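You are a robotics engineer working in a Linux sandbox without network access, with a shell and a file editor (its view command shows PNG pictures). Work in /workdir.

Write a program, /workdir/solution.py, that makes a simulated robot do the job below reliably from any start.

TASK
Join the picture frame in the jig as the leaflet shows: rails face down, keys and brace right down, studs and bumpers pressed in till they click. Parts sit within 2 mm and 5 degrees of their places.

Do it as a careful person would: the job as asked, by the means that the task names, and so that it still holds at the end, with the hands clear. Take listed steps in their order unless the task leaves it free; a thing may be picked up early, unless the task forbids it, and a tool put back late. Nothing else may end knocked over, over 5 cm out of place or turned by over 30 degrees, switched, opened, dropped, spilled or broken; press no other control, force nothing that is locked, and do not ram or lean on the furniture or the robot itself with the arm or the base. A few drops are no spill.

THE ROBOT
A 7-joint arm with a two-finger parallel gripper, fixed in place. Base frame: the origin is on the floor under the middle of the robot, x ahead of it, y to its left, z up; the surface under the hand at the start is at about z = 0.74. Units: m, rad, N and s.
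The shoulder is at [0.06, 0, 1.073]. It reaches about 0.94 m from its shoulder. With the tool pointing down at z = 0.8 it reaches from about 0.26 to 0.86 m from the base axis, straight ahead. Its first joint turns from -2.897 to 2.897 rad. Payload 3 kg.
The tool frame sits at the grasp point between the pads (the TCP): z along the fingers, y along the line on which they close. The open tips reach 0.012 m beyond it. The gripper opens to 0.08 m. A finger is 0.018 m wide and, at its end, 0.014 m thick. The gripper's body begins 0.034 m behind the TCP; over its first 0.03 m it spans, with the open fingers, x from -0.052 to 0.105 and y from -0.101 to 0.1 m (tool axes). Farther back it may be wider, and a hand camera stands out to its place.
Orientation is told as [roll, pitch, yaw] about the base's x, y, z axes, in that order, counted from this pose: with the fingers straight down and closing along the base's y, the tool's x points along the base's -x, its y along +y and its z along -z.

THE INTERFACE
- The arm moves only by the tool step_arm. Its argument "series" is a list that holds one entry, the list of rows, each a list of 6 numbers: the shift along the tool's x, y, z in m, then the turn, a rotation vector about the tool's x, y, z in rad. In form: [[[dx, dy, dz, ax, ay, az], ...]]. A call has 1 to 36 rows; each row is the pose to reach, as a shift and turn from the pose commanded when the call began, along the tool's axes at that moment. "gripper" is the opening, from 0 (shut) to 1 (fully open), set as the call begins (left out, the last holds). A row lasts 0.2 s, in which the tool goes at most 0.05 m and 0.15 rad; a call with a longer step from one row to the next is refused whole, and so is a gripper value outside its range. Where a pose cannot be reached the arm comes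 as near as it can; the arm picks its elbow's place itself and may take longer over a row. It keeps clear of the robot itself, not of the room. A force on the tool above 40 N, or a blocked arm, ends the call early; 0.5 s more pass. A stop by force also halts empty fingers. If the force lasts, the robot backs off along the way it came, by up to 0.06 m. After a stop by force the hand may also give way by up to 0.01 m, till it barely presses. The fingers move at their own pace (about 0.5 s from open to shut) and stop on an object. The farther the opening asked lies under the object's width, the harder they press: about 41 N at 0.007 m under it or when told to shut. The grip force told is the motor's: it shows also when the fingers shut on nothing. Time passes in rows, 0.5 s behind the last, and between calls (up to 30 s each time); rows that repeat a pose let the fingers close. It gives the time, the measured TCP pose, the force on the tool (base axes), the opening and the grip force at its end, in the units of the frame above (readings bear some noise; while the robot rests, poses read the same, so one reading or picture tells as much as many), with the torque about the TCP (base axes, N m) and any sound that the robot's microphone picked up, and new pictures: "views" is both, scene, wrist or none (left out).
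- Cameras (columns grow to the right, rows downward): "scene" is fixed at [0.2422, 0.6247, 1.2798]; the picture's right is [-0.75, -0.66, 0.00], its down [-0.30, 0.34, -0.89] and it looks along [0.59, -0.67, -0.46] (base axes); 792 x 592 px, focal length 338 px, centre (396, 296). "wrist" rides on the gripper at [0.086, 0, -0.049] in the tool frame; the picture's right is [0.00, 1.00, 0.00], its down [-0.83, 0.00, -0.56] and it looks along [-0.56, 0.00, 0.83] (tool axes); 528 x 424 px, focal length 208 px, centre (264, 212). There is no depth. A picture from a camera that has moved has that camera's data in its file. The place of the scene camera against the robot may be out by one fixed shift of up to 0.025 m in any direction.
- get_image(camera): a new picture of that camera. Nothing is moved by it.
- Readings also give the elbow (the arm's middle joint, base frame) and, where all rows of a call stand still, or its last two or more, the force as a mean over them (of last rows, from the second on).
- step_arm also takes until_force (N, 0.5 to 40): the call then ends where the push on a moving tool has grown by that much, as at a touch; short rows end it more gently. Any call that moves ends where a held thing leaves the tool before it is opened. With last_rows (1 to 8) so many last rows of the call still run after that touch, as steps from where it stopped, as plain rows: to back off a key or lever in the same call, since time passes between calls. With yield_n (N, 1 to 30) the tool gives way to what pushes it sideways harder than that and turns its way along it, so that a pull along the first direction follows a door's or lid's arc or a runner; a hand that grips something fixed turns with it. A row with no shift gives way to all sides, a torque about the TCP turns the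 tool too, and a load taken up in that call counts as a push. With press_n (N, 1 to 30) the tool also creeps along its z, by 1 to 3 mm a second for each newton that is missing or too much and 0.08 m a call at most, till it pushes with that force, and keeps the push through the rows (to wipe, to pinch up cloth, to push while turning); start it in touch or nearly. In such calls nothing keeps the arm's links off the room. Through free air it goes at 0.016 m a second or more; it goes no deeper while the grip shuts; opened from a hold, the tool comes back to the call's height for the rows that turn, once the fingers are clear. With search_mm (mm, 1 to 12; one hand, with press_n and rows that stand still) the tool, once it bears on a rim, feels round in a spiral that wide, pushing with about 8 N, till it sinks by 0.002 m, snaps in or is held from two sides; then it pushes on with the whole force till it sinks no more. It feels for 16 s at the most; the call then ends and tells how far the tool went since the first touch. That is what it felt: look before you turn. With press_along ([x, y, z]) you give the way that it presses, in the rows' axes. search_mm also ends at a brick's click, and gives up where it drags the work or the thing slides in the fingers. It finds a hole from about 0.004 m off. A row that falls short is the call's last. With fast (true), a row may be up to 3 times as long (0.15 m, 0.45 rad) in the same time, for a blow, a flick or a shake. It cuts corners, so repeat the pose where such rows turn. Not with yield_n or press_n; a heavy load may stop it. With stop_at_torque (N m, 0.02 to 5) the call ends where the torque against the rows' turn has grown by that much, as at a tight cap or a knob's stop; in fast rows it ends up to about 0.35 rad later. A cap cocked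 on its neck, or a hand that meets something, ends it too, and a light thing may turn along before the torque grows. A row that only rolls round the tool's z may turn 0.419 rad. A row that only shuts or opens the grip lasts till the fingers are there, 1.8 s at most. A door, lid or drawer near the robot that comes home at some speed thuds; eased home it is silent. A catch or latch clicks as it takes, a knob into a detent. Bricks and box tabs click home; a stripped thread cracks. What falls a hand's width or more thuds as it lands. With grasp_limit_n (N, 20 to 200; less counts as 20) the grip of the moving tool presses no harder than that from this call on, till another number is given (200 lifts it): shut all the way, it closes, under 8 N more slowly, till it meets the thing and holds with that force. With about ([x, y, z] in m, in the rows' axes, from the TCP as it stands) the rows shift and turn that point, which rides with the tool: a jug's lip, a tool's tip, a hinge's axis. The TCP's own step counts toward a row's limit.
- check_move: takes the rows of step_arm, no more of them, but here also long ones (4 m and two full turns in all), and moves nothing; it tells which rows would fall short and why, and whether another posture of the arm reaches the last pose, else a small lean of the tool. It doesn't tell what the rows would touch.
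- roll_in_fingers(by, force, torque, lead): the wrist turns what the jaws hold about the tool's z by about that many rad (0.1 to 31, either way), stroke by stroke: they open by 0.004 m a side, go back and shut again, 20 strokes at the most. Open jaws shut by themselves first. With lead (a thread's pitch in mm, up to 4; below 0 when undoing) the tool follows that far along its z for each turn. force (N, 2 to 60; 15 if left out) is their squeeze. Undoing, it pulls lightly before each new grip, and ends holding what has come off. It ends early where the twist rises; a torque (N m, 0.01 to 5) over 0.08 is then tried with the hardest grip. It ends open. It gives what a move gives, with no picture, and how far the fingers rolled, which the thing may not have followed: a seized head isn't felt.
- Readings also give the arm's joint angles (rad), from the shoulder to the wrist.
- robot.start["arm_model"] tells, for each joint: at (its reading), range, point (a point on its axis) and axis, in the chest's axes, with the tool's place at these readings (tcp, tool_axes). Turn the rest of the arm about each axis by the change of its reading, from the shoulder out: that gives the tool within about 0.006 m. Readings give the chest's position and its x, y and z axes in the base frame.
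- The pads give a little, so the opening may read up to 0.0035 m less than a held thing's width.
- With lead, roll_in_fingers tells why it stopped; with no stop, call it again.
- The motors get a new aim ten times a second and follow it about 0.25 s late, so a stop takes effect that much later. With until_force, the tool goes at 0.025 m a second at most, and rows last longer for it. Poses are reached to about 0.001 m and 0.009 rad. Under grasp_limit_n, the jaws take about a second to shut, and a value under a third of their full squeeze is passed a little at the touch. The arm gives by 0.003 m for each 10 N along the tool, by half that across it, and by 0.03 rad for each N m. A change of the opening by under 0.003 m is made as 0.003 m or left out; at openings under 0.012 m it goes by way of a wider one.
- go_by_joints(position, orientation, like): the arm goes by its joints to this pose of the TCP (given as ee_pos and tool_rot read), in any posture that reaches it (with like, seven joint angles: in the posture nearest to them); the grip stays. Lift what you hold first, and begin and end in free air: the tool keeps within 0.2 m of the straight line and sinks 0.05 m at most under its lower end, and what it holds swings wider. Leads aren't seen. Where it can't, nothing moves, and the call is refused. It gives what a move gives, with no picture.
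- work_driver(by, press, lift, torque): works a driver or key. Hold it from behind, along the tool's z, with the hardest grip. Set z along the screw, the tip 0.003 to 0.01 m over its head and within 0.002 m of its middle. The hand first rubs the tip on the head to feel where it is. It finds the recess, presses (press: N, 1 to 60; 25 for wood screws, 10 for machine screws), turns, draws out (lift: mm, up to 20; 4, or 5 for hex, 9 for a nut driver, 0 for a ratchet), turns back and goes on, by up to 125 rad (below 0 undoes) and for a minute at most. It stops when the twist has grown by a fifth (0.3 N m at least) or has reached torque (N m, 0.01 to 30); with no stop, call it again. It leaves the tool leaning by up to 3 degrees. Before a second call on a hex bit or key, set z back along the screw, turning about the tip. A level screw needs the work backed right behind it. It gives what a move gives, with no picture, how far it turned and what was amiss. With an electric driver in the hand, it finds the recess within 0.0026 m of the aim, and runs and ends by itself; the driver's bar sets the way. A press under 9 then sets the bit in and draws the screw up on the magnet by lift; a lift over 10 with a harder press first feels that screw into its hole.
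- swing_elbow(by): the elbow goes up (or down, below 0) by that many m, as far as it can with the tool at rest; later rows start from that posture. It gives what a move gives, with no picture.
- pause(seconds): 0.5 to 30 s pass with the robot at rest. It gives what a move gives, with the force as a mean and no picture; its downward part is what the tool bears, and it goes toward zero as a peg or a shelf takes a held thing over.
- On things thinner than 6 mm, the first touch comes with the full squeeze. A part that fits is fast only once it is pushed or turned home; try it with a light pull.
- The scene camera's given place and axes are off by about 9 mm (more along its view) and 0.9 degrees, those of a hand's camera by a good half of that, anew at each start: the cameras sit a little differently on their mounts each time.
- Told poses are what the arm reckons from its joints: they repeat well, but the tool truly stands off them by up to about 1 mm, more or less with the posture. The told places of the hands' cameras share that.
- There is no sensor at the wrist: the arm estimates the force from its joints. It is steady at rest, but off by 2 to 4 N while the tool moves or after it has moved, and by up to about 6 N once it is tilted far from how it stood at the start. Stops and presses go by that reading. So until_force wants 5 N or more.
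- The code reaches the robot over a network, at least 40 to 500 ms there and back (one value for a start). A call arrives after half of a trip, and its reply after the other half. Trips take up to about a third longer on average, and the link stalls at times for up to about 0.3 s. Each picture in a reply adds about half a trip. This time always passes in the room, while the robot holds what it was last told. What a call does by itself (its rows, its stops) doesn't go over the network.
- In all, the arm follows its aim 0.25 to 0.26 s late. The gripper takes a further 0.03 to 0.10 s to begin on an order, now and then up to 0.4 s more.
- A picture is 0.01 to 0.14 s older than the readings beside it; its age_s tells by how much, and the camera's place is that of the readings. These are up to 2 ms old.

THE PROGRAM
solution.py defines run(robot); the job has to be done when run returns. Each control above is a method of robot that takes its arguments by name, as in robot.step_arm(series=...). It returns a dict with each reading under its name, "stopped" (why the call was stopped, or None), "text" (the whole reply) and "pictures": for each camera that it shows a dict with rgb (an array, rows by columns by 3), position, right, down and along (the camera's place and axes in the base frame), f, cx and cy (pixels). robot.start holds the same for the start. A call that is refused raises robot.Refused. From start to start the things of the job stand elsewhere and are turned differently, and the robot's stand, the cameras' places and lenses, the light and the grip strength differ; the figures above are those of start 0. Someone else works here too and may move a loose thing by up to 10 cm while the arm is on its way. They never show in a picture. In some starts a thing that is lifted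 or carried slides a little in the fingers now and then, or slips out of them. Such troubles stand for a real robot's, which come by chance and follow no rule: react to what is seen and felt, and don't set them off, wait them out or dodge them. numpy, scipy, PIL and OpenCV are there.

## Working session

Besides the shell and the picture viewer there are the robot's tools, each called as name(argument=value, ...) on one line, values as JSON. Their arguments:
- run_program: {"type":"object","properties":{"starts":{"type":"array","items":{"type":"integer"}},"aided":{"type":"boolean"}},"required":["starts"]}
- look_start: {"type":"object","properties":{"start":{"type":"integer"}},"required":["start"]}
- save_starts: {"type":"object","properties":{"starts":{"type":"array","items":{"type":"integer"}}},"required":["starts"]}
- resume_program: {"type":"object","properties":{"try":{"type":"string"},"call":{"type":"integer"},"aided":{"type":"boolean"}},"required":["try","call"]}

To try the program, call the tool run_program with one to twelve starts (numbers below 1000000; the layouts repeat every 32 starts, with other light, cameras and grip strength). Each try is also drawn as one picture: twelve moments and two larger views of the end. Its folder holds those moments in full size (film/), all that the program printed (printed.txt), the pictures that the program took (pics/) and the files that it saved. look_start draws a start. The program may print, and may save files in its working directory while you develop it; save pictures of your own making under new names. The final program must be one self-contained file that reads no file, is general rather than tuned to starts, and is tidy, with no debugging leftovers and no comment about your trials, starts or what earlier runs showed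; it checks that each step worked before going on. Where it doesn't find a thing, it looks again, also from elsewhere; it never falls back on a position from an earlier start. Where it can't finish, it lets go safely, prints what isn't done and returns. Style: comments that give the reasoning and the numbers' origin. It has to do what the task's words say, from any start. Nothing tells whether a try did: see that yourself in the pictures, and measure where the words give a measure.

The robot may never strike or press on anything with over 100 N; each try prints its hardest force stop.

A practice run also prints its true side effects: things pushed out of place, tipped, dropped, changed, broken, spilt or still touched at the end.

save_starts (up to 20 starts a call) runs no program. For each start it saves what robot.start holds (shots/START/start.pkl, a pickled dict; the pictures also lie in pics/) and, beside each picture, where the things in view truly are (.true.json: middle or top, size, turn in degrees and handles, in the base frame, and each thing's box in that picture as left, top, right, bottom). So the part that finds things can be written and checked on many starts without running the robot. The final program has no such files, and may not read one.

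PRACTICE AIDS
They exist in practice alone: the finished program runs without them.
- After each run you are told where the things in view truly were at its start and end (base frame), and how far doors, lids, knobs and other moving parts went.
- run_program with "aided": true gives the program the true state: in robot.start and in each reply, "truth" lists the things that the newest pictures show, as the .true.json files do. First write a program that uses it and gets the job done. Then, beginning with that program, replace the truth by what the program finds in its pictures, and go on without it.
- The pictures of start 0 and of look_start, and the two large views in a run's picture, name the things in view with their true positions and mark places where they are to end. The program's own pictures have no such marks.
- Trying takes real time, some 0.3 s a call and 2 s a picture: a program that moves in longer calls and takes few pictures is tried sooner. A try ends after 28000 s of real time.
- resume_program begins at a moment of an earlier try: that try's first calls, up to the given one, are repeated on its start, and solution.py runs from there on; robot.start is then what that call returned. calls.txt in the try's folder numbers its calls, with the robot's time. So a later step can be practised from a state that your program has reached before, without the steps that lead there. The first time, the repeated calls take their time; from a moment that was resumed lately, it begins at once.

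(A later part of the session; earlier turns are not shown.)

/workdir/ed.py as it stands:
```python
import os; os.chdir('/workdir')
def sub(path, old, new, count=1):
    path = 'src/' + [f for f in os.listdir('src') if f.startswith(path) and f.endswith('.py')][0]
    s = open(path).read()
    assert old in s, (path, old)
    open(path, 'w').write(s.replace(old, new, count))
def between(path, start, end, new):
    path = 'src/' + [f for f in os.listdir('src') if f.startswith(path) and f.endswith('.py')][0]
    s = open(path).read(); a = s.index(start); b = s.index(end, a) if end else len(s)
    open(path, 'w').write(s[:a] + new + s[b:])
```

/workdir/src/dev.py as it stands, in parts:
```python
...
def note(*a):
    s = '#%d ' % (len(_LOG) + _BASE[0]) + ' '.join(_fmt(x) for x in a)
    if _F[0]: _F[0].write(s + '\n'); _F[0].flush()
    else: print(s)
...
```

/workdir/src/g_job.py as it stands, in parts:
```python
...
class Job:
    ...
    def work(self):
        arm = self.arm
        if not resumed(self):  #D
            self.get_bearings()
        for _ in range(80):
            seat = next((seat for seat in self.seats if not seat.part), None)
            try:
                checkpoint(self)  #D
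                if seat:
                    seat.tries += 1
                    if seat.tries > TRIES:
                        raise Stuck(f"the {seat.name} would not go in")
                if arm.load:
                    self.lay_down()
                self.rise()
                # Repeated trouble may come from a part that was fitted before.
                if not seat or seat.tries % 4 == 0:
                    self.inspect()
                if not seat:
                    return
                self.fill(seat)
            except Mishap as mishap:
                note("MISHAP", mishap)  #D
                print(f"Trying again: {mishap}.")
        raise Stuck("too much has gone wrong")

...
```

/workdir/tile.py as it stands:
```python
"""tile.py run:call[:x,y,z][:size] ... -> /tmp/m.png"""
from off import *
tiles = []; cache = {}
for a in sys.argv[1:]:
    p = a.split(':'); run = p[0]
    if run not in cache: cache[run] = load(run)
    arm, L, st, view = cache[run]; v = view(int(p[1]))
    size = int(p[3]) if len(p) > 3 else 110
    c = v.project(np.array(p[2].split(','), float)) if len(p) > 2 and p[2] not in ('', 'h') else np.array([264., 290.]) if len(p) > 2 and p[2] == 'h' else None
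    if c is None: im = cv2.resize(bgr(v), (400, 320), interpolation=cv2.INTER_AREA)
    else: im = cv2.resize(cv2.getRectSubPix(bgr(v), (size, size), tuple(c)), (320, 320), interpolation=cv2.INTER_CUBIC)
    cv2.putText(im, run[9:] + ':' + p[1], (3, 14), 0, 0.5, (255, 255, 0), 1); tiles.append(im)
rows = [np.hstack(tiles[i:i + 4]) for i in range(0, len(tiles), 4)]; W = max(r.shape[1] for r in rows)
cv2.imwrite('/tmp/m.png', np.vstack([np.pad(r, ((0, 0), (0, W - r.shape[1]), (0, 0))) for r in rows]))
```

```bash
cd /workdir && python3 - <<'E'
from ed import *
sub('g_', '''            except Mishap as mishap:
                note("MISHAP", mishap)  #D
''', '''            # A fit that breaks down on a poor picture is also mended by another look.
            except (Mishap, ValueError, cv2.error) as mishap:
                note("MISHAP", mishap, "" if isinstance(mishap, Mishap) else _tb.format_exc())  #D
''')
E
cat > src/x_push.py <<'E'


_choose, _push, _PUSHED = Job.choose_hold, Job.push_free, set()
def _c(self, part, seat):
    return _choose(self, part, seat) if part.name in _PUSHED else (None, False)
def _p(self, part):
    _PUSHED.add(part.name); _push(self, part)
Job.choose_hold, Job.push_free = _c, _p
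E
./build.sh src/x_push.py; cat build.sh; cat src/b_*.py src/d_*.py
```

```text
#!/bin/bash
# build.sh main.py : development build
cd /workdir/src; cat [a-m]_*.py $1 dev.py > ../solution.py; python3 -m py_compile ../solution.py


# ---------------------------------------------------------------- pictures

def camera_pose(picture):
    """The told pose of a picture's camera in the base frame."""
    u, _, v = np.linalg.svd(np.array([picture["right"], picture["down"], picture["along"]]).T)
    T = pose(*1e3 * np.array(picture["position"]))
    T[:3, :3] = u @ v
    return T


class View:
    """A picture with the pose of its camera and, for the hand's camera, of the tool."""

    def __init__(self, picture, camera, tool=None, opening=80.0, grey=None):
        self.rgb = np.asarray(picture["rgb"], np.float32)
        self.f = picture["f"]
        self.centre = np.array([picture["cx"], picture["cy"]]) - 0.5
        self.size = np.array(self.rgb.shape[1::-1])
        self.camera, self.tool, self.opening = camera, tool, opening
        self.grey = np.ones(3) if grey is None else grey
        self.load = None
        self._maps = {}

    @property
    def eye(self):
        return self.camera[:3, 3]

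    def project(self, points):
        q = (points - self.eye) @ self.camera[:3, :3]
        return self.centre + self.f * q[..., :2] / np.maximum(q[..., 2:], 1.0)

    def on_plane(self, pixel, z):
        ray = self.camera[:3, :3] @ np.r_[(pixel - self.centre) / self.f, 1]
        return self.eye + ray * (z - self.eye[2]) / min(ray[2], -1e-3)

    def sees(self, points, border=4):
        """Which points lie in the picture and are not behind the hand."""
        uv = self.project(points)
        seen = np.all((uv > border) & (uv < self.size - 1 - border), -1)
        seen &= (points - self.eye) @ self.camera[:3, 2] > 15
        if self.tool is not None:
            start = apply(inv(self.tool), self.eye)
            ray = apply(inv(self.tool), points) - start + 1e-9
            for low, high in hand_boxes(self.opening):
                a, b = (low - 1 - start) / ray, (high + 1 - start) / ray
                enter, leave = np.minimum(a, b).max(-1), np.maximum(a, b).min(-1)
                seen &= (enter > leave) | (enter > 1) | (leave < 0)
        return seen

    def silhouette(self, shape, T):
        """Mask of the picture region that a part covers."""
        mask = np.zeros(self.rgb.shape[:2], np.uint8)
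        for k, corners in enumerate(shape.corners):
            corners = apply(T, corners)
            if np.any((corners - self.eye) @ self.camera[:3, 2] > 15):
                shape.paint(mask, k, self.project(corners))
        return mask

    def clear(self):
        """Mask of the pixels that neither the hand nor what it holds covers."""
        if "clear" not in self._maps:
            mask = np.ones(self.rgb.shape[:2], np.uint8)
            if self.tool is not None:
                for low, high in hand_boxes(self.opening):
                    uv = self.project(apply(self.tool, box_corners(low - 1.5, high + 1.5)))
                    cv2.fillConvexPoly(mask, cv2.convexHull(np.int32(np.clip(uv, -1e4, 1e4))), 0)
            if self.load:
                mask[cv2.dilate(self.silhouette(*self.load), np.ones((9, 9))) > 0] = 0
            self._maps["clear"] = mask.astype(np.float32)
        return self._maps["clear"]

    def tints(self):
        """Log ratios red/green and blue/green, which shade hardly alters, and brightness."""
        if "tints" not in self._maps:
            r, g, b = cv2.split(np.log(cv2.GaussianBlur(self.rgb, (0, 0), 0.6)
                                       / np.float32(self.grey) + 6))
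            self._maps["tints"] = r - g, b - g, g
        return self._maps["tints"]

    def colour(self, name):
        """How surely each pixel shows this material, from 0 to 1."""
        if name not in self._maps:
            red, blue, light = self.tints()
            if name == "red":
                # Glare turns it pink; wood is as red as that, but lacks blue.
                sure = ramp(red + 0.7 * blue, 0.2, 0.42) * ramp(red, 0.15, 0.3)
            elif name == "green":
                sure = ramp(red, -0.06, -0.15)
            elif name == "wood":
                sure = ramp(red - blue, 0.25, 0.42) * ramp(red, 0.65, 0.5) * ramp(blue, -0.9, -0.7)
            elif name == "yellow":
                # Brass also has pale glints and mirrors the green board; wood is redder than both.
                sure = np.maximum(ramp(blue, -0.55, -0.75) * ramp(red, 0.8, 0.6),
                                  ramp(-blue - red, 0.25, 0.4) * ramp(red, -0.2, -0.1) * ramp(blue, -0.3, -0.4))
            else:
                sure = ramp(red, -0.1, -0.03) * ramp(red - blue, 0.4, 0.28)
            self._maps[name] = np.float32(sure)
        return self._maps[name]

    def bright_spots(self):
        """White things on the grey table differ from it only in being lighter than around."""
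        light = self.tints()[2]
        width = 2 * int(16 * self.f / self.eye[2]) + 1
        above = cv2.morphologyEx(light, cv2.MORPH_TOPHAT, np.ones((width, width), np.uint8))
        return np.float32(ramp(above, 0.04, 0.2)) * self.colour("white")

    def edge_distances(self):
        """For each of eight edge directions, every pixel's distance to the nearest such edge."""
        if "edges" not in self._maps:
            image = np.log(cv2.GaussianBlur(self.rgb, (0, 0), 0.9) + 25)
            dx, dy = (cv2.Sobel(image, -1, *way, scale=1000 / 8) for way in ((1, 0), (0, 1)))
            strongest = np.argmax(dx ** 2 + dy ** 2, 2)[..., None]
            dx, dy = (np.take_along_axis(d, strongest, 2)[..., 0] for d in (dx, dy))
            edges = cv2.Canny(np.int16(dx), np.int16(dy), 13, 24, L2gradient=True) > 0
            angle = np.arctan2(dy, dx)
            self._maps["edges"] = np.array([cv2.distanceTransform(
                np.uint8(~edges | (np.abs(np.sin(angle - k * PI / 8)) > 0.42)), cv2.DIST_L2, 3)
                for k in range(8)])
        return self._maps["edges"]

    def from_above(self, image, area, z, cell):
        """An image laid out on the plane at height z over (x0, y0, x1, y1), with its valid part."""
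        x, y = np.meshgrid(np.arange(area[0], area[2], cell), np.arange(area[1], area[3], cell))
        points = np.dstack([x, y, np.full(x.shape, z)])
        uv = np.float32(self.project(points))
        valid = cv2.remap(self.clear(), uv, None, cv2.INTER_NEAREST)
        valid *= (points - self.eye) @ self.camera[:3, 2] > 15
        return cv2.remap(image, uv, None, cv2.INTER_LINEAR) * valid, valid

    def edge_normals(self, points, tangents):
        along = self.project(points + 0.1 * tangents) - self.project(points)
        return along[:, ::-1] * (1, -1) / (np.linalg.norm(along, axis=1, keepdims=True) + 1e-12)

    def visible_edges(self, shape, T, rim_only, held=False):
        """Indices of the edge points of a part that show as single clean edges."""
        local_eye = apply(inv(T), self.eye)
        ray = local_eye - shape.points
        ray /= np.linalg.norm(ray, axis=1, keepdims=True)
        first, second = (ray * shape.normal).sum(1) > 0, (ray * shape.other).sum(1) > 0
        # Where both faces show, the second must be wide enough to tell its two edges apart.
        span = np.abs((np.cross(shape.across, shape.tangents) * ray).sum(1))
        span *= self.f / np.linalg.norm(local_eye - shape.points, axis=1)
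        good = (first != second) | (first & second & (span > 3.5))
        if rim_only:
            good &= shape.rim
        index = np.flatnonzero(good)
        index = index[self.sees(apply(T, shape.points[index]))]
        if self.load and not held:
            u, v = np.int32(np.rint(self.project(apply(T, shape.points[index])))).T
            index = index[self.clear()[v, u] > 0]
        if not rim_only:
            start = shape.points[index] + 0.2 * (shape.normal[index] + shape.other[index])
            march = start[:, None] + ray[index, None] * np.array([1, 2.5, 5, 8, 12, 17, 24])[:, None]
            index = index[~shape.contains(march).any(1)]
        return index

    def find_edges(self, points, tangents, reach):
        """The strongest colour step within `reach` pixels across each projected edge point.

        Returns where it lies, the edge's normal in the picture, and a weight (0: no edge).
        """
        uv, normal = self.project(points), self.edge_normals(points, tangents)
        along = normal[:, ::-1] * (-1, 1)
        steps = np.arange(-reach - 1.5, reach + 1.51, 0.25)
        line = uv[:, None] + steps[:, None] * normal[:, None]
        profile = sum(cv2.remap(self.rgb, np.float32(line + k * along[:, None]), None,
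                                cv2.INTER_CUBIC, borderMode=cv2.BORDER_REPLICATE)
                      for k in (-1, 0, 1)) / 3
        slope = 4 * np.linalg.norm(ndimage.gaussian_filter1d(profile, 2.0, axis=1, order=1), axis=2)
        peak = (slope >= np.roll(slope, 1, 1)) & (slope >= np.roll(slope, -1, 1))
        peak &= np.abs(steps) <= reach
        best = np.argmax(peak * slope * np.exp(-0.5 * (steps / reach) ** 2), 1).clip(1, len(steps) - 2)
        row = np.arange(len(best))
        a, b, c = slope[row, best - 1], slope[row, best], slope[row, best + 1]
        offset = steps[best] + 0.125 * (a - c) / np.minimum(a - 2 * b + c, -1e-6)
        contrast = b / (profile[row, best].max(1) + 30)
        weight = peak[row, best] * ramp(contrast, 0.025, 0.08)
        return uv + offset[:, None] * normal, normal, weight


def settle(misfit, weight, start, spread, scale, rounds=4):
    """Gauss-Newton on misfit(x), in pixels, heedless of points far more than `scale` off.

    `spread` tells how far each unknown may be expected to lie from zero.
    """
    x = start.copy()
    for _ in range(rounds):
        r = misfit(x)
        steps = np.minimum(spread, 1.0) * 1e-3
        J = np.array([(misfit(x + step) - r) / step.sum() for step in np.diag(steps)]).T
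        # Neighbouring points share their errors, so each counts as good to one pixel only.
        w = weight / (1 + (r / scale) ** 2)
        H = J.T @ (J * w[:, None]) + np.diag(spread ** -2.0)
        x -= np.linalg.solve(H, J.T @ (w * r) + x / spread ** 2)
    return x


def fit_edges(shape, T, views, spread, reaches=(3, 2, 1.5), rim_only=True, held=False,
              pivot=None, select=None):
    """Moves a part's pose till its edges lie on those in the views.

    `spread` is the doubt about the pose along and about the axes of `pivot`, or else the part's
    own.  Returns the pose, the share of its visible edge points that were found, and their number.
    """
    pivot = T if pivot is None else pivot
    x, spread, rest = np.zeros(6), np.array(spread, float), inv(pivot) @ T
    for reach in reaches:
        seen = []
        for view in views:
            index = view.visible_edges(shape, T, rim_only, held)
            if select is not None:
                index = index[select[index]]
            if len(index):
                seen.append((view, shape.points[index], *view.find_edges(
                    apply(T, shape.points[index]), shape.tangents[index] @ T[:3, :3].T, reach)))
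        if not seen:
            return T, 0.0, 0

        def misfit(x):
            moved = pivot @ untwist(x) @ rest
            return np.concatenate([((view.project(apply(moved, points)) - uv) * normal).sum(1)
                                   for view, points, uv, normal, _ in seen])

        weight = np.concatenate([s[-1] for s in seen])
        x = settle(misfit, weight, x, spread, reach / 3)
        T = pivot @ untwist(x) @ rest
    return T, np.mean((np.abs(misfit(x)) < 1) & (weight > 0.2)), len(weight)


def likeness(name, T, views, shifts=((0, 0, 0),), blur=1.3, held=False):
    """How well the views show a part at a pose, for each of some shifts of it: 1 at best.

    Its edges have to lie within about `blur` pixels of edges in the pictures, with its
    material inside its outline and not outside.
    """
    shape, shifts = SHAPES[name], np.array(shifts, float)
    total, count = np.zeros(len(shifts)), 20.0 / max(len(shape.points), 200) ** 0.5
    for view in views:
        index = view.visible_edges(shape, T, False, held)
        if len(index) < 3:
            continue
        points = apply(T, shape.points[index])
        normal = view.edge_normals(points, shape.tangents[index] @ T[:3, :3].T)
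        uv = view.project(points + shifts[:, None])

        def pixels(offset):
            return tuple(np.int32(np.clip(uv + offset + 0.5, 0, view.size - 1)).T[::-1])

        way = np.int32(np.rint(np.arctan2(normal[:, 1], normal[:, 0]) * 8 / PI)) % 8
        fit = np.exp(-0.5 * (view.edge_distances()[(way[:, None], *pixels(0))] / blur) ** 2)
        material, cover = view.colour(MATERIAL.get(name, "wood")), view.silhouette(shape, T)
        for offset in (2.5 * normal, -2.5 * normal):
            u, v = np.int32(np.clip(view.project(points) + offset + 0.5, 0, view.size - 1)).T
            shown, inside = material[pixels(offset)], cover[v, u, None] > 0
            # Grey table or more wood may well lie beside a part, but hardly more yellow.
            fit -= np.where(inside, 0.4 * (1 - shown), 0.4 * shown * (MATERIAL.get(name) == "yellow"))
        total += fit.sum(0)
        count += len(index)
    return total / count


def match_outline(image, valid, outlines, cell, angles, rim):
    """Best fit of outlines, surrounded by `rim` mm of something else, for every place.

    Returns the score, 1 at most, and its angle, as maps like `image`.
    """
    radius = int((max(np.linalg.norm(o, axis=1).max() for o in outlines) + rim) / cell) + 2
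    signed = np.float32((image - 0.5) * valid)
    best, best_angle = np.full(image.shape, -1, np.float32), np.zeros(image.shape)
    brush = cv2.getStructuringElement(cv2.MORPH_ELLIPSE, (2 * int(rim / cell) + 1,) * 2)
    for angle in angles:
        inside = np.zeros((2 * radius + 1,) * 2, np.uint8)
        turn = flat(0, 0, 0, angle)[:2, :2]
        cv2.fillPoly(inside, [np.int32((o @ turn.T / cell + radius) * 16) for o in outlines], 1,
                     shift=4)
        around = cv2.dilate(inside, brush) - inside
        kernel = np.float32(inside / inside.sum() - around / around.sum())
        score = cv2.filter2D(signed, -1, kernel, borderType=cv2.BORDER_CONSTANT)
        best_angle[score > best] = angle
        best = np.maximum(best, score)
    return best, best_angle


# ---------------------------------------------------------------- finding the jig

class Stuck(Exception):
    """The job can't go on."""


def spot_jig(view, z):
    """The likeliest pose of the jig in a view from the base frame, and its score.

    The camera may sit a centimetre off along its view, which is like another height.
    """
    score, T = max((match_corners(view, (-500, -1000, 1100, 1000), z + dz)
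                    for dz in (-14, -7, 0, 7, 14)), key=lambda match: match[0])
    # The jig looks the same from both sides; the leaflet's reader stands where the robot does.
    away = T[:2, 1] @ T[:2, 3] > 0
    return score, flat(*T[:2, 3], z, heading(T) + (0 if away else PI))


def match_corners(view, area, z, cell=4.0):
    """Score and pose of the best match of the jig's red corners over a board at height z."""
    red, valid = view.from_above(view.colour("red"), area, z + CORNER_Z, cell)
    rows, columns = np.nonzero(red > 0.5)
    if len(rows) < 20:
        return 0.0, np.eye(4)
    r0, c0 = max(rows.min() - 60, 0), max(columns.min() - 60, 0)
    part = np.s_[r0:rows.max() + 60, c0:columns.max() + 60]
    score, angle = match_outline(red[part], valid[part], [c.prisms[0][0] for c in CORNERS],
                                 cell, np.radians(np.arange(-90, 90, 0.75 * cell)), 16)
    row, column = np.unravel_index(score.argmax(), score.shape)
    x, y = area[0] + cell * (column + c0), area[1] + cell * (row + r0)
    return score.max(), flat(x, y, z, angle[row, column])


def find_jig(arm):
    """Sets the working frame on the jig, to a few mm."""
    arm.base, arm.mount_error, arm.grey = np.eye(4), np.eye(4), None
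    z = 740 - TABLE_Z
    scene = arm.robot.start["pictures"]["scene"]
    guesses = [spot_jig(view, z) for view in (arm.view(), View(scene, camera_pose(scene)))]
    spots = [T[:2, 3] for score, T in sorted(guesses, key=lambda g: -g[0]) if score > 0.15]
    spots += [640 * np.array([np.cos(a), np.sin(a)]) for a in (0, 0.7, -0.7, 1.4, -1.4)]
    for _ in range(10):
        if not spots:
            break
        spot = spots.pop(0)
        bearing = arm.bearing(spot)
        x, y = spot - 110 * np.array([np.cos(bearing), np.sin(bearing)])
        arm.travel(arm.camera_at(x, y, z + 290, bearing), z + 200, look=True, opening=80)
        score, T = spot_jig(arm.view(), z)
        note("jig", [g[0] for g in guesses], score)  #D
        if score > 0.2 and np.hypot(*(T[:2, 3] - spot)) > 80:
            spots.insert(0, T[:2, 3])
        elif score > 0.4:
            arm.base = inv(T)
            return
    raise Stuck("the jig is not to be seen")


def calibrate(arm, least):
    """Finds the jig's exact pose and the camera's true seat from views of the red corners.
    Returns whether the share `least` of their edges then lies where it should.

    Turning the hand between views shows the camera's sideways error, tilting it the rest.
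    """
    views = []
    for x, y, z, yaw, tilt in ((0, -90, 235, 0, 0), (0, -20, 165, 0, 0.45), (-50, -60, 125, -0.8, 0),
                               (-120, -60, 110, -1.3, 0), (-50, -110, 110, 0.4, -0.2),
                               (50, -110, 110, -0.4, 0), (120, -60, 110, 1.3, 0), (50, -20, 150, 1.3, 0.4)):
        arm.travel(arm.camera_at(x, y, z, PI / 2 + yaw, tilt), 75, look=True)
        views.append(arm.view())
    if solve_calibration(arm, views) < least:
        return False
    locate_fingers(arm, views)
    return True


def locate_fingers(arm, views):
    """The fingers stand off their told place by a millimetre, as the open pads' edges show."""
    # On each pad: its joint with the finger, its front edge at the tip and its rear edge.
    edges = [((9, 49.2, z), (0, 0, 1)) for z in range(-3, 8, 2)]
    edges += [((x, y, z), (0, 1, 0)) for x, z in ((9, 9.33), (-9, -5.36)) for y in range(42, 47)]
    points, tangents = np.array(edges, float).transpose(1, 0, 2)
    points, tangents = np.vstack([points, points * (1, -1, 1)]), np.vstack([tangents, tangents])
    for view in views:
        view.camera = arm.mount
    shift = np.zeros(3)
    for reach in (5, 3, 2, 1.5):
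        uv, normal, weight = map(np.array, zip(*(view.find_edges(points + shift, tangents, reach)
                                                 for view in views)))
        shift = settle(lambda x: ((views[0].project(points + x) - uv) * normal).sum(2).ravel(),
                       weight.ravel(), shift, np.ones(3), reach / 3)
    arm.finger_error = arm.finger_error @ pose(*shift)
    note("fingers", shift)  #D


def solve_calibration(arm, views):
    told = [view.camera @ inv(arm.mount_error) for view in views]
    # Unknowns: the camera's shift and turn on its mount, the jig's shift and turn, and how far
    # blur makes red spread beyond an outline.
    spread = np.array([6, 6, 6, 0.015, 0.015, 0.015, 20, 20, 10, 0.003, 0.003, 0.1, 0.3])
    x = np.zeros(13)

    def set_cameras(x):
        for view, camera in zip(views, told):
            view.camera = inv(untwist(x[6:])) @ camera @ untwist(x)

    for count, reach in ((1, 8), (1, 4), (2, 8), (2, 4), (99, 16), (99, 10), (99, 5), (99, 3), (99, 2), (99, 1.5)):
        set_cameras(x)
        seen = []
        for view in views[:count]:
            for corner in CORNERS:
                index = view.visible_edges(corner, np.eye(4), True)
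                # The inner faces are bevelled, and while the fit is coarse only outlines
                # against the background can be told from their neighbours.
                outer = (np.abs(corner.points[index, :2]) > (120, 90)).any(1)
                end = (np.abs(corner.points[index, :2]) < (75.5, 45.5)).any(1)
                hidden = ((view.eye - corner.points[index]) * corner.other[index]).sum(1) < 0
                keep = (outer | end) & (hidden | (reach < 2.5))
                if keep.any():
                    points = corner.points[index[keep]]
                    uv, normal, weight = view.find_edges(points, corner.tangents[index[keep]], reach)
                    out = view.project(points + corner.other[index[keep]]) - view.project(points)
                    normal *= np.sign((out * normal).sum(1, keepdims=True))
                    if reach > 2.5:
                        red = [cv2.remap(view.colour("red"), np.float32(uv + k * normal)[None], None,
                                         cv2.INTER_LINEAR)[0] for k in (-2, 2)]
                        weight *= red[0] > red[1] + 0.3
                    seen.append((view, points, uv, normal, hidden[keep], weight))
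        if not seen:
            return 0.0

        def misfit(x):
            set_cameras(x)
            return np.concatenate([((view.project(points) - uv) * normal).sum(1) + x[12] * hidden
                                   for view, points, uv, normal, hidden, _ in seen])

        weight = np.concatenate([s[-1] for s in seen])
        x = settle(misfit, weight, x, spread, reach / 3)
    found = np.mean((np.abs(misfit(x)) < 1) & (weight > 0.2))
    arm.mount_error = untwist(x)
    arm.base = inv(untwist(x[6:])) @ arm.base
    plate = np.array([(px, py, PLATE_Z) for px in range(-60, 61, 10) for py in range(-40, 41, 10)])
    u, v = np.int32(views[0].project(plate)).T
    grey = np.median(views[0].rgb[v, u], 0)
    arm.grey = grey / grey[1]
    note("calib", x[:3], np.degrees(x[3:6]), "jig", twist(inv(arm.base))[:3], np.degrees(twist(inv(arm.base))[3:]), "bias", x[12], "found", found, len(weight), "rms", 1.48 * np.median(np.abs(misfit(x))), "grey", grey)  #D
    return found


def fit_jig(T, view, seated, reaches=(4, 2.5, 1.5)):
    """Corrects the jig's pose from the outlines of its corners, where no seated part hides them.

    Returns the pose, and the share of the outline that was found, or None if too little shows.
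    """
    jig = SHAPES["jig"]
    x, y, z = np.abs(jig.points).T
    ray = apply(inv(T), view.eye) - jig.points
    outline = ((ray * jig.normal).sum(1) > 0) != ((ray * jig.other).sum(1) > 0)
    outline &= ((x > 127) | (y > 97) | (x < 75.5) | (y < 45.5)) & (x < 128) & (y < 98) & (z >= PLATE_Z)
    # Far off, the edges lie too close together in the picture.
    outline &= np.hypot(*ray.T[:2]) < 1.6 * ray[:, 2]
    u, v = np.int32(np.clip(view.project(apply(T, jig.points)), 0, view.size - 1)).T
    for part in seated:
        outline &= cv2.dilate(view.silhouette(part.shape, part.pose), np.ones((5, 5)))[v, u] == 0
    T, found, count = fit_edges(jig, T, [view], (1, 1, 0.01, 1e-4, 1e-4, reaches[0] / 2000), reaches,
                                rim_only=False, select=outline)
    note("  jig", twist(T)[:2], 1e3 * twist(T)[5], found, count)  #D
    return T, found if count > 15 else Nonecat: src/x_push.py: No such file or directory
```

run_program(starts=[49,41,35], aided=true)

```text
start 49: the program ran to its end; ended at 643 s after 317 calls; force stops 0; side effects: none; picture: runs/021_start49/film.png
truly, at the start (base frame, m): bottom rail middle [0.179, 0.846, 0.759], turned 45.0 degrees; plain rail middle [0.232, 0.793, 0.759], turned 45.0 degrees; short rail middle [0.314, 0.768, 0.759], turned 45.0 degrees; short rail middle [0.636, 0.461, 0.759], turned 45.0 degrees; dovetail key middle [0.654, 0.209, 0.768], turned -45.0 degrees; dovetail key middle [0.689, 0.244, 0.768], turned -45.0 degrees; dovetail key middle [0.725, 0.28, 0.768], turned -45.0 degrees; dovetail key middle [0.76, 0.315, 0.768], turned -45.0 degrees; pine brace middle [0.732, 0.424, 0.756], turned -57.0 degrees; hanging stud middle [0.516, 0.307, 0.757], turned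 -111.0 degrees; rubber bumper middle [0.195, 0.636, 0.759], turned 16.0 degrees; hanging stud middle [0.596, 0.319, 0.757], turned -21.0 degrees; rubber bumper middle [0.23, 0.601, 0.759], turned 144.0 degrees; corner jig middle [0.449, 0.548, 0.759], turned -45.0 degrees; green work board middle [0.463, 0.562, 0.751], turned -45.0 degrees
truly, at the end (base frame, m): bottom rail middle [0.4, 0.5, 0.771], turned -45.0 degrees; plain rail middle [0.499, 0.597, 0.771], turned 135.0 degrees; short rail middle [0.379, 0.619, 0.771], turned -135.0 degrees; short rail middle [0.52, 0.479, 0.771], turned 45.0 degrees; dovetail key middle [0.33, 0.57, 0.775], turned -92.0 degrees; dovetail key middle [0.471, 0.43, 0.775], turned -2.0 degrees; dovetail key middle [0.428, 0.668, 0.775], turned 0.0 degrees; dovetail key middle [0.569, 0.527, 0.775], turned -90.0 degrees; pine brace middle [0.449, 0.549, 0.775], turned -45.0 degrees; hanging stud middle [0.378, 0.621, 0.786], turned 155.0 degrees; rubber bumper middle [0.443, 0.455, 0.784], turned 120.0 degrees; hanging stud middle [0.522, 0.477, 0.786], turned -40.0 degrees; rubber bumper middle [0.354, 0.542, 0.784], turned 129.0 degrees; corner jig middle [0.449, 0.548, 0.759], turned -45.0 degrees; green work board middle [0.463, 0.562, 0.751], turned -45.0 degrees; joining leaflet middle [0.654, 0.753, 0.873], turned -45.0 degrees
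Trying again: the plain rail caught on its way down.

start 41: the program ran to its end; ended at 635 s after 307 calls; force stops 0; side effects: none; picture: runs/021_start41/film.png
truly, at the start (base frame, m): bottom rail middle [0.285, 0.74, 0.759], turned 45.0 degrees; plain rail middle [0.312, 0.666, 0.759], turned 51.0 degrees; short rail middle [0.422, 0.643, 0.759], turned -120.0 degrees; short rail middle [0.742, 0.355, 0.759], turned 45.0 degrees; dovetail key middle [0.76, 0.103, 0.768], turned -45.0 degrees; dovetail key middle [0.795, 0.138, 0.768], turned -45.0 degrees; dovetail key middle [0.831, 0.174, 0.768], turned -45.0 degrees; dovetail key middle [0.866, 0.209, 0.768], turned -45.0 degrees; pine brace middle [0.822, 0.286, 0.756], turned -1.0 degrees; hanging stud middle [0.6, 0.133, 0.748], turned -130.0 degrees; rubber bumper middle [0.22, 0.534, 0.75], turned -116.0 degrees; hanging stud middle [0.707, 0.177, 0.757], turned 69.0 degrees; rubber bumper middle [0.302, 0.482, 0.75], turned 180.0 degrees; corner jig middle [0.555, 0.442, 0.759], turned -45.0 degrees; green work board middle [0.569, 0.456, 0.751], turned -45.0 degrees
truly, at the end (base frame, m): bottom rail middle [0.507, 0.393, 0.771], turned -45.0 degrees; plain rail middle [0.605, 0.491, 0.771], turned 135.0 degrees; short rail middle [0.485, 0.512, 0.771], turned -135.0 degrees; short rail middle [0.626, 0.372, 0.771], turned 45.0 degrees; dovetail key middle [0.577, 0.323, 0.775], turned 1.0 degrees; dovetail key middle [0.436, 0.463, 0.775], turned -88.0 degrees; dovetail key middle [0.534, 0.561, 0.775], turned 0.0 degrees; dovetail key middle [0.674, 0.421, 0.775], turned -90.0 degrees; pine brace middle [0.555, 0.442, 0.775], turned 135.0 degrees; hanging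 stud middle [0.483, 0.514, 0.786], turned 114.0 degrees; rubber bumper middle [0.549, 0.348, 0.784], turned -160.0 degrees; hanging stud middle [0.628, 0.371, 0.786], turned -37.0 degrees; rubber bumper middle [0.461, 0.435, 0.784], turned 163.0 degrees; corner jig middle [0.555, 0.442, 0.759], turned -45.0 degrees; green work board middle [0.569, 0.456, 0.751], turned -45.0 degrees; joining leaflet middle [0.76, 0.647, 0.873], turned -45.0 degrees
Trying again: the plain rail is not where it was.

start 35: the program ran to its end; ended at 278 s after 93 calls; force stops 0; side effects: none; picture: runs/021_start35/film.png
truly, at the start (base frame, m): bottom rail middle [0.675, 0.471, 0.759], turned 0.0 degrees; plain rail middle [0.675, 0.396, 0.759], turned 0.0 degrees; short rail middle [0.715, 0.321, 0.759], turned 0.0 degrees; short rail middle [0.725, -0.124, 0.759], turned 0.0 degrees; dovetail key middle [0.56, -0.315, 0.768], turned -90.0 degrees; dovetail key middle [0.61, -0.315, 0.768], turned -90.0 degrees; dovetail key middle [0.66, -0.315, 0.768], turned -90.0 degrees; dovetail key middle [0.71, -0.315, 0.768], turned -90.0 degrees; pine brace middle [0.721, -0.246, 0.756], turned 91.0 degrees; hanging stud middle [0.469, -0.12, 0.748], turned -169.0 degrees; rubber bumper middle [0.522, 0.335, 0.759], turned 150.0 degrees; hanging stud middle [0.485, -0.168, 0.748], turned -122.0 degrees; rubber bumper middle [0.553, 0.246, 0.759], turned -134.0 degrees; corner jig middle [0.655, 0.07, 0.759], turned -90.0 degrees; green work board middle [0.675, 0.07, 0.751], turned -90.0 degrees
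truly, at the end (base frame, m): bottom rail middle [0.653, 0.355, 0.772], turned -10.0 degrees; plain rail middle [0.675, 0.396, 0.759], turned 0.0 degrees; short rail middle [0.712, 0.311, 0.759], turned -6.0 degrees; short rail middle [0.725, -0.124, 0.759], turned 0.0 degrees; dovetail key middle [0.56, -0.315, 0.768], turned -90.0 degrees; dovetail key middle [0.61, -0.315, 0.768], turned -90.0 degrees; dovetail key middle [0.66, -0.315, 0.768], turned -90.0 degrees; dovetail key middle [0.71, -0.315, 0.768], turned -90.0 degrees; pine brace middle [0.721, -0.246, 0.756], turned 91.0 degrees; hanging stud middle [0.469, -0.12, 0.748], turned -169.0 degrees; rubber bumper middle [0.522, 0.335, 0.759], turned 150.0 degrees; hanging stud middle [0.485, -0.168, 0.748], turned -122.0 degrees; rubber bumper middle [0.553, 0.246, 0.759], turned -134.0 degrees; corner jig middle [0.655, 0.07, 0.759], turned -90.0 degrees; green work board middle [0.675, 0.07, 0.751], turned -90.0 degrees; joining leaflet middle [0.945, 0.07, 0.873], turned -90.0 degrees
Trying again: the part slipped out of the fingers.
Trying again: the bottom rail is not where it was.
Trying again: the bottom rail is not where it was.
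Trying again: the bottom rail is not where it was.
Trying again: the bottom rail is not where it was.
Trying again: the bottom rail is not where it was.
Trying again: the bottom rail is not where it was.
Trying again: the bottom rail is not where it was.
Trying again: the bottom rail is not where it was.
Trying again: the bottom rail is not where it was.
Trying again: the bottom rail is not where it was.
Trying again: the bottom rail is not where it was.
Trying again: the bottom rail is not where it was.
Trying again: the bottom rail is not where it was.
Giving up: the bottom rail would not go in.  Not done: bottom rail, plain rail, short rail, short rail, key, key, key, key, brace, stud, stud, bumper, bumper
```

```bash
cd /workdir && grep -n "slipped" runs/021_start35/notes.txt | head; sed -n '/hold bottom/,$p' runs/021_start35/notes.txt | cut -c1-200 | head -70
```

```text
103:#24 MISHAP the part slipped out of the fingers 
#16 hold bottom rail direct [-20.  -0.   1.] yaw -38.20 tilt 0.04 open 41 cost 1.45
#17   run 6 [-403.15    5.35  126.24] -> [-403.63    5.4   126.6 ] [-1.70 -0.80 3.80] 80.10 {'gripper': 1.0}  []
#17   fit pla 0.85 1.0, pla 0.85 1.0, pla 0.86 1.0, pla 0.85 1.0,
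#17   holes [1.99 0.94]
#17 relocate bottom rail [-398.14   19.66   11.01] -> bottom rail [-398.36   19.46   11.17] 89.94 up 1.000 0.86
#17 hold bottom rail direct [-20.   0.   1.] yaw -38.33 tilt -0.03 open 41 cost 1.45
#18   run 4 [-398.38   -0.55   52.66] -> [-398.37   -0.24   52.59] [0.70 0.40 1.20] 80.10 {}  []
#18   fit pla 0.84 1.0, pla 0.84 1.0, pla 0.84 1.0, pla 0.84 1.0,
#18   holes [2.07 0.96 1.36 0.91]
#18 relocate bottom rail [-398.36   19.46   11.17] -> bottom rail [-398.54   19.09   11.26] 89.91 up 1.000 0.84
#18 hold bottom rail direct [-20.  -0.   1.] yaw -38.40 tilt -0.04 open 41 cost 1.45
#19   run 1 [-398.37   -0.24   52.59] -> [-398.37   -0.34   52.59] [0.50 0.50 1.20] 40.90 {'gripper': 0.5125}  []
#20   run 2 [-398.57   -0.91   42.56] -> [-398.29   -0.54   42.29] [-0.40 0.20 2.00] 40.90 {}  []
#21   run 8 [-398.57   -0.91   22.74] -> [-399.03   -1.62   23.59] [0.20 -2.40 4.20] 40.90 {'until_force': 8}  []
#22   run 4 [-399.03   -1.62   23.59] -> [-398.63   -1.51   23.59] [0.50 -1.10 3.00] 26.60 {'gripper': 0.0}  []
#22 grip 26.60 27 24.20 [ 0.6   0.06 -0.85  0.    0.   -0.  ]
#23   run 4 [-398.63   -1.51   35.59] -> [-398.71   -1.02   34.89] [-2.00 -0.90 2.10] 26.60 {}  []
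#23   held [0.67 0.87 0.87] 1
#23 in hand bottom rail 0.87 [-0.67  0.04 -0.39] [-0.04  0.02  0.2 ] [TRUE [-0.4  3.1  1.6] tilt 0 vs 0]
#24   run 16 [-21.27 -71.54  61.46] -> [-268.77  -26.31   55.11] [-0.90 0.20 0.30] 0.00 {} stopped in row 6: the held thing left the tool; th []
#24 MISHAP the part slipped out of the fingers 
#24 checkpoint
#25   run 1 [-268.77  -26.31   80.  ] -> [-268.62  -26.23   79.41] [-0.30 0.20 3.00] 0.00 {}  []
#26   run 9 [-262.79   -5.27  204.63] -> [-263.16   -5.16  205.37] [0.60 1.70 2.70] 79.50 {'gripper': 1.0}  []
#27   run 5 [-226.67   71.03  204.63] -> [-226.13   70.91  204.07] [0.20 0.30 2.60] 79.50 {'gripper': 1.0}  []
#27   fit bot 0.83 0.9, bot 0.83 0.9, bot 0.83 0.9, bot 0.83 0.9,
#27   fit bot 0.25 0.9, bot 0.27 0.9, bot 0.27 0.9, bot 0.26 0.9,
#27   fit bot -0.00 1.0, bot 0.05 1.0, bot 0.02 1.0, bot 0.03 1.0,
#27   fit bot 0.31 1.0, bot 0.30 1.0, bot 0.15 1.0, bot 0.16 1.0,
#27 found bottom rail [-282.6    -3.07   22.2 ] 80.32 up 0.92 0.83 True
#28   run 9 [-279.58  -17.93  147.19] -> [-279.66  -18.05  147.94] [2.10 -0.30 1.80] 79.50 {'gripper': 1.0}  []
#28   fit pla 0.54 0.9, pla 0.58 1.0, pla 0.58 1.0, pla 0.39 1.0,
#28   holes [ 2.06 -0.04]
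#28 relocate bottom rail [-282.6    -3.07   22.2 ] -> bottom rail [-278.73   -3.41   30.56] 78.31 up 0.954 0.58
#28 hold bottom rail direct [-20.   0.   1.] yaw -42.45 tilt -2.50 open 41 cost 4.66
#29   run 10 [-279.53  -24.14   70.66] -> [-279.68  -24.36   70.5 ] [-1.00 0.70 4.50] 79.50 {}  []
#29   fit pla 0.31 1.0, pla 0.32 1.0, pla 0.30 1.0, pla 0.30 1.0,
#29   holes [-0.02 -0.06 -0.01  0.03]
#29 relocate bottom rail [-278.73   -3.41   30.56] -> plain rail [-278.15   -0.45   32.33] 79.22 up 1.000 0.32
#29 MISHAP the bottom rail is not where it was 
#29 checkpoint
#30   run 7 [-283.75   -0.63  204.63] -> [-283.48   -0.91  204.73] [0.80 1.80 3.50] 79.50 {'gripper': 1.0}  []
#31   run 4 [-240.9    62.27  204.63] -> [-240.91   62.2   203.68] [1.70 1.10 0.10] 79.50 {'gripper': 1.0}  []
#31   fit bot 0.84 0.9, bot 0.84 0.9, bot 0.84 0.9, bot 0.84 0.9,
#31   fit bot 0.03 1.0, bot 0.04 1.0, bot 0.02 1.0, bot 0.02 1.0,
#31   fit bot 0.23 0.9, bot 0.22 0.9, bot 0.21 1.0, bot 0.23 0.9,
#31   fit bot 0.20 1.0, bot 0.20 1.0, bot 0.16 1.0, bot 0.18 1.0,
#31 found bottom rail [-282.58   -3.11   22.35] 80.34 up 0.91 0.84 True
#32   run 9 [-279.57  -17.96  147.48] -> [-280.56  -17.24  147.74] [-1.40 -0.70 2.60] 79.50 {'gripper': 1.0}  []
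#32   fit pla 0.58 1.0, pla 0.57 1.0, pla 0.59 1.0, pla 0.39 1.0,
#32   holes [ 2.07 -0.06]
#32 relocate bottom rail [-282.58   -3.11   22.35] -> bottom rail [-280.     -4.2    27.27] 78.42 up 0.957 0.59
#32 hold bottom rail direct [-20.   0.   1.] yaw -42.47 tilt -2.63 open 41 cost 2.66
#33   run 10 [-280.9   -24.92   67.37] -> [-280.81  -24.36   67.22] [-0.10 -2.20 0.70] 79.50 {}  []
#33   fit pla 0.36 1.0, pla 0.30 1.0, pla 0.31 1.0, pla 0.31 1.0,
#33   holes [-0.02 -0.03 -0.02  0.18]
#33 relocate bottom rail [-280.     -4.2    27.27] -> plain rail [-278.88   -1.11   32.36] 79.83 up 1.000 0.36
#33 MISHAP the bottom rail is not where it was 
#33 checkpoint
#34   run 1 [-280.81  -24.36   80.  ] -> [-280.38  -25.07   79.92] [-0.60 -0.50 0.80] 79.50 {}  []
#35   run 8 [-60.02  13.7  137.67] -> [-59.62  13.87 137.43] [-0.70 -0.80 1.90] 79.50 {'gripper': 1.0}  []
#36   run 5 [ 49.98  13.7  137.67] -> [ 49.46  12.92 138.32] [0.90 1.60 2.60] 79.50 {'gripper': 1.0}  []
#36   jig [0.13 0.18] -0.54 1.00 123
#37   run 11 [-285.03   -1.41  204.63] -> [-285.47   -0.71  204.23] [2.10 0.40 3.20] 79.50 {'gripper': 1.0}  []
#38   run 4 [-242.12   61.51  204.63] -> [-241.5    61.88  204.79] [2.90 0.00 2.30] 79.50 {'gripper': 1.0}  []
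#38   fit bot 0.84 0.9, bot 0.84 0.9, bot 0.84 0.9, bot 0.63 0.9,
#38   fit bot 0.20 1.0, bot 0.21 0.9, bot 0.23 0.9, bot 0.23 0.9,
#38   fit bot 0.08 1.0, bot 0.06 1.0, bot 0.05 1.0, bot 0.03 1.0,
#38   fit bot 0.20 1.0, bot 0.20 1.0, bot 0.19 1.0, bot 0.19 1.0,
#38 found bottom rail [-282.53   -3.17   22.32] 80.33 up 0.92 0.84 True
```

```bash
cd /workdir && python3 tile.py 021_start35:26 021_start35:27 021_start35:28 021_start35:29; cat t_over.py; cat resume.py
```

```text
"""t_over.py run call x,y,z size zoom: overlay of nominal seats and jig"""
from off import *
import off; off.note = lambda *a: None
tiles = []
for a in sys.argv[1:]:
    run, n, c, size = a.split(':'); arm, L, st, view = load(run); v = view(int(n)); size = int(size)
    c = v.project(np.array(c.split(','), float)); Z = 480 / size
    im = cv2.resize(cv2.getRectSubPix(bgr(v), (size, size), tuple(c)), (480, 480), interpolation=cv2.INTER_CUBIC)
    for sh, T, rim in [(SHAPES['jig'], np.eye(4), False)] + [(SHAPES[s.name], s.pose, True) for s in all_seats()[:4]]:
        for p in (v.project(apply(T, sh.points[v.visible_edges(sh, T, rim)])) - c) * Z + 239.5:
            cv2.circle(im, tuple(np.int32(p)), 1, (255, 255, 0), -1)
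    tiles.append(im)
cv2.imwrite('/tmp/m.png', np.hstack(tiles))
"""resume.py RUN CALL: dev build that goes on from that checkpoint"""
import pickle, sys, subprocess
run, call = sys.argv[1], int(sys.argv[2])
subprocess.run(['/workdir/build.sh'] + sys.argv[3:])
ck = pickle.load(open(f'/workdir/runs/{run}/ck.pkl', 'rb'))
if call not in ck: raise SystemExit(str(sorted(ck)))
s = pickle.load(open(f'/workdir/runs/{run}/log.pkl', 'rb'))[0]
keep = {k: s[k] for k in ('arm_model', 'chest position', 'chest axes')}
keep['pictures'] = {c: {**p, 'rgb': p['rgb'][:2, :2]} for c, p in s['pictures'].items()}
open('/workdir/solution.py', 'a').write(f'\nRESUME = _pickle.loads({pickle.dumps((call, ck[call], keep))!r})\n')
```

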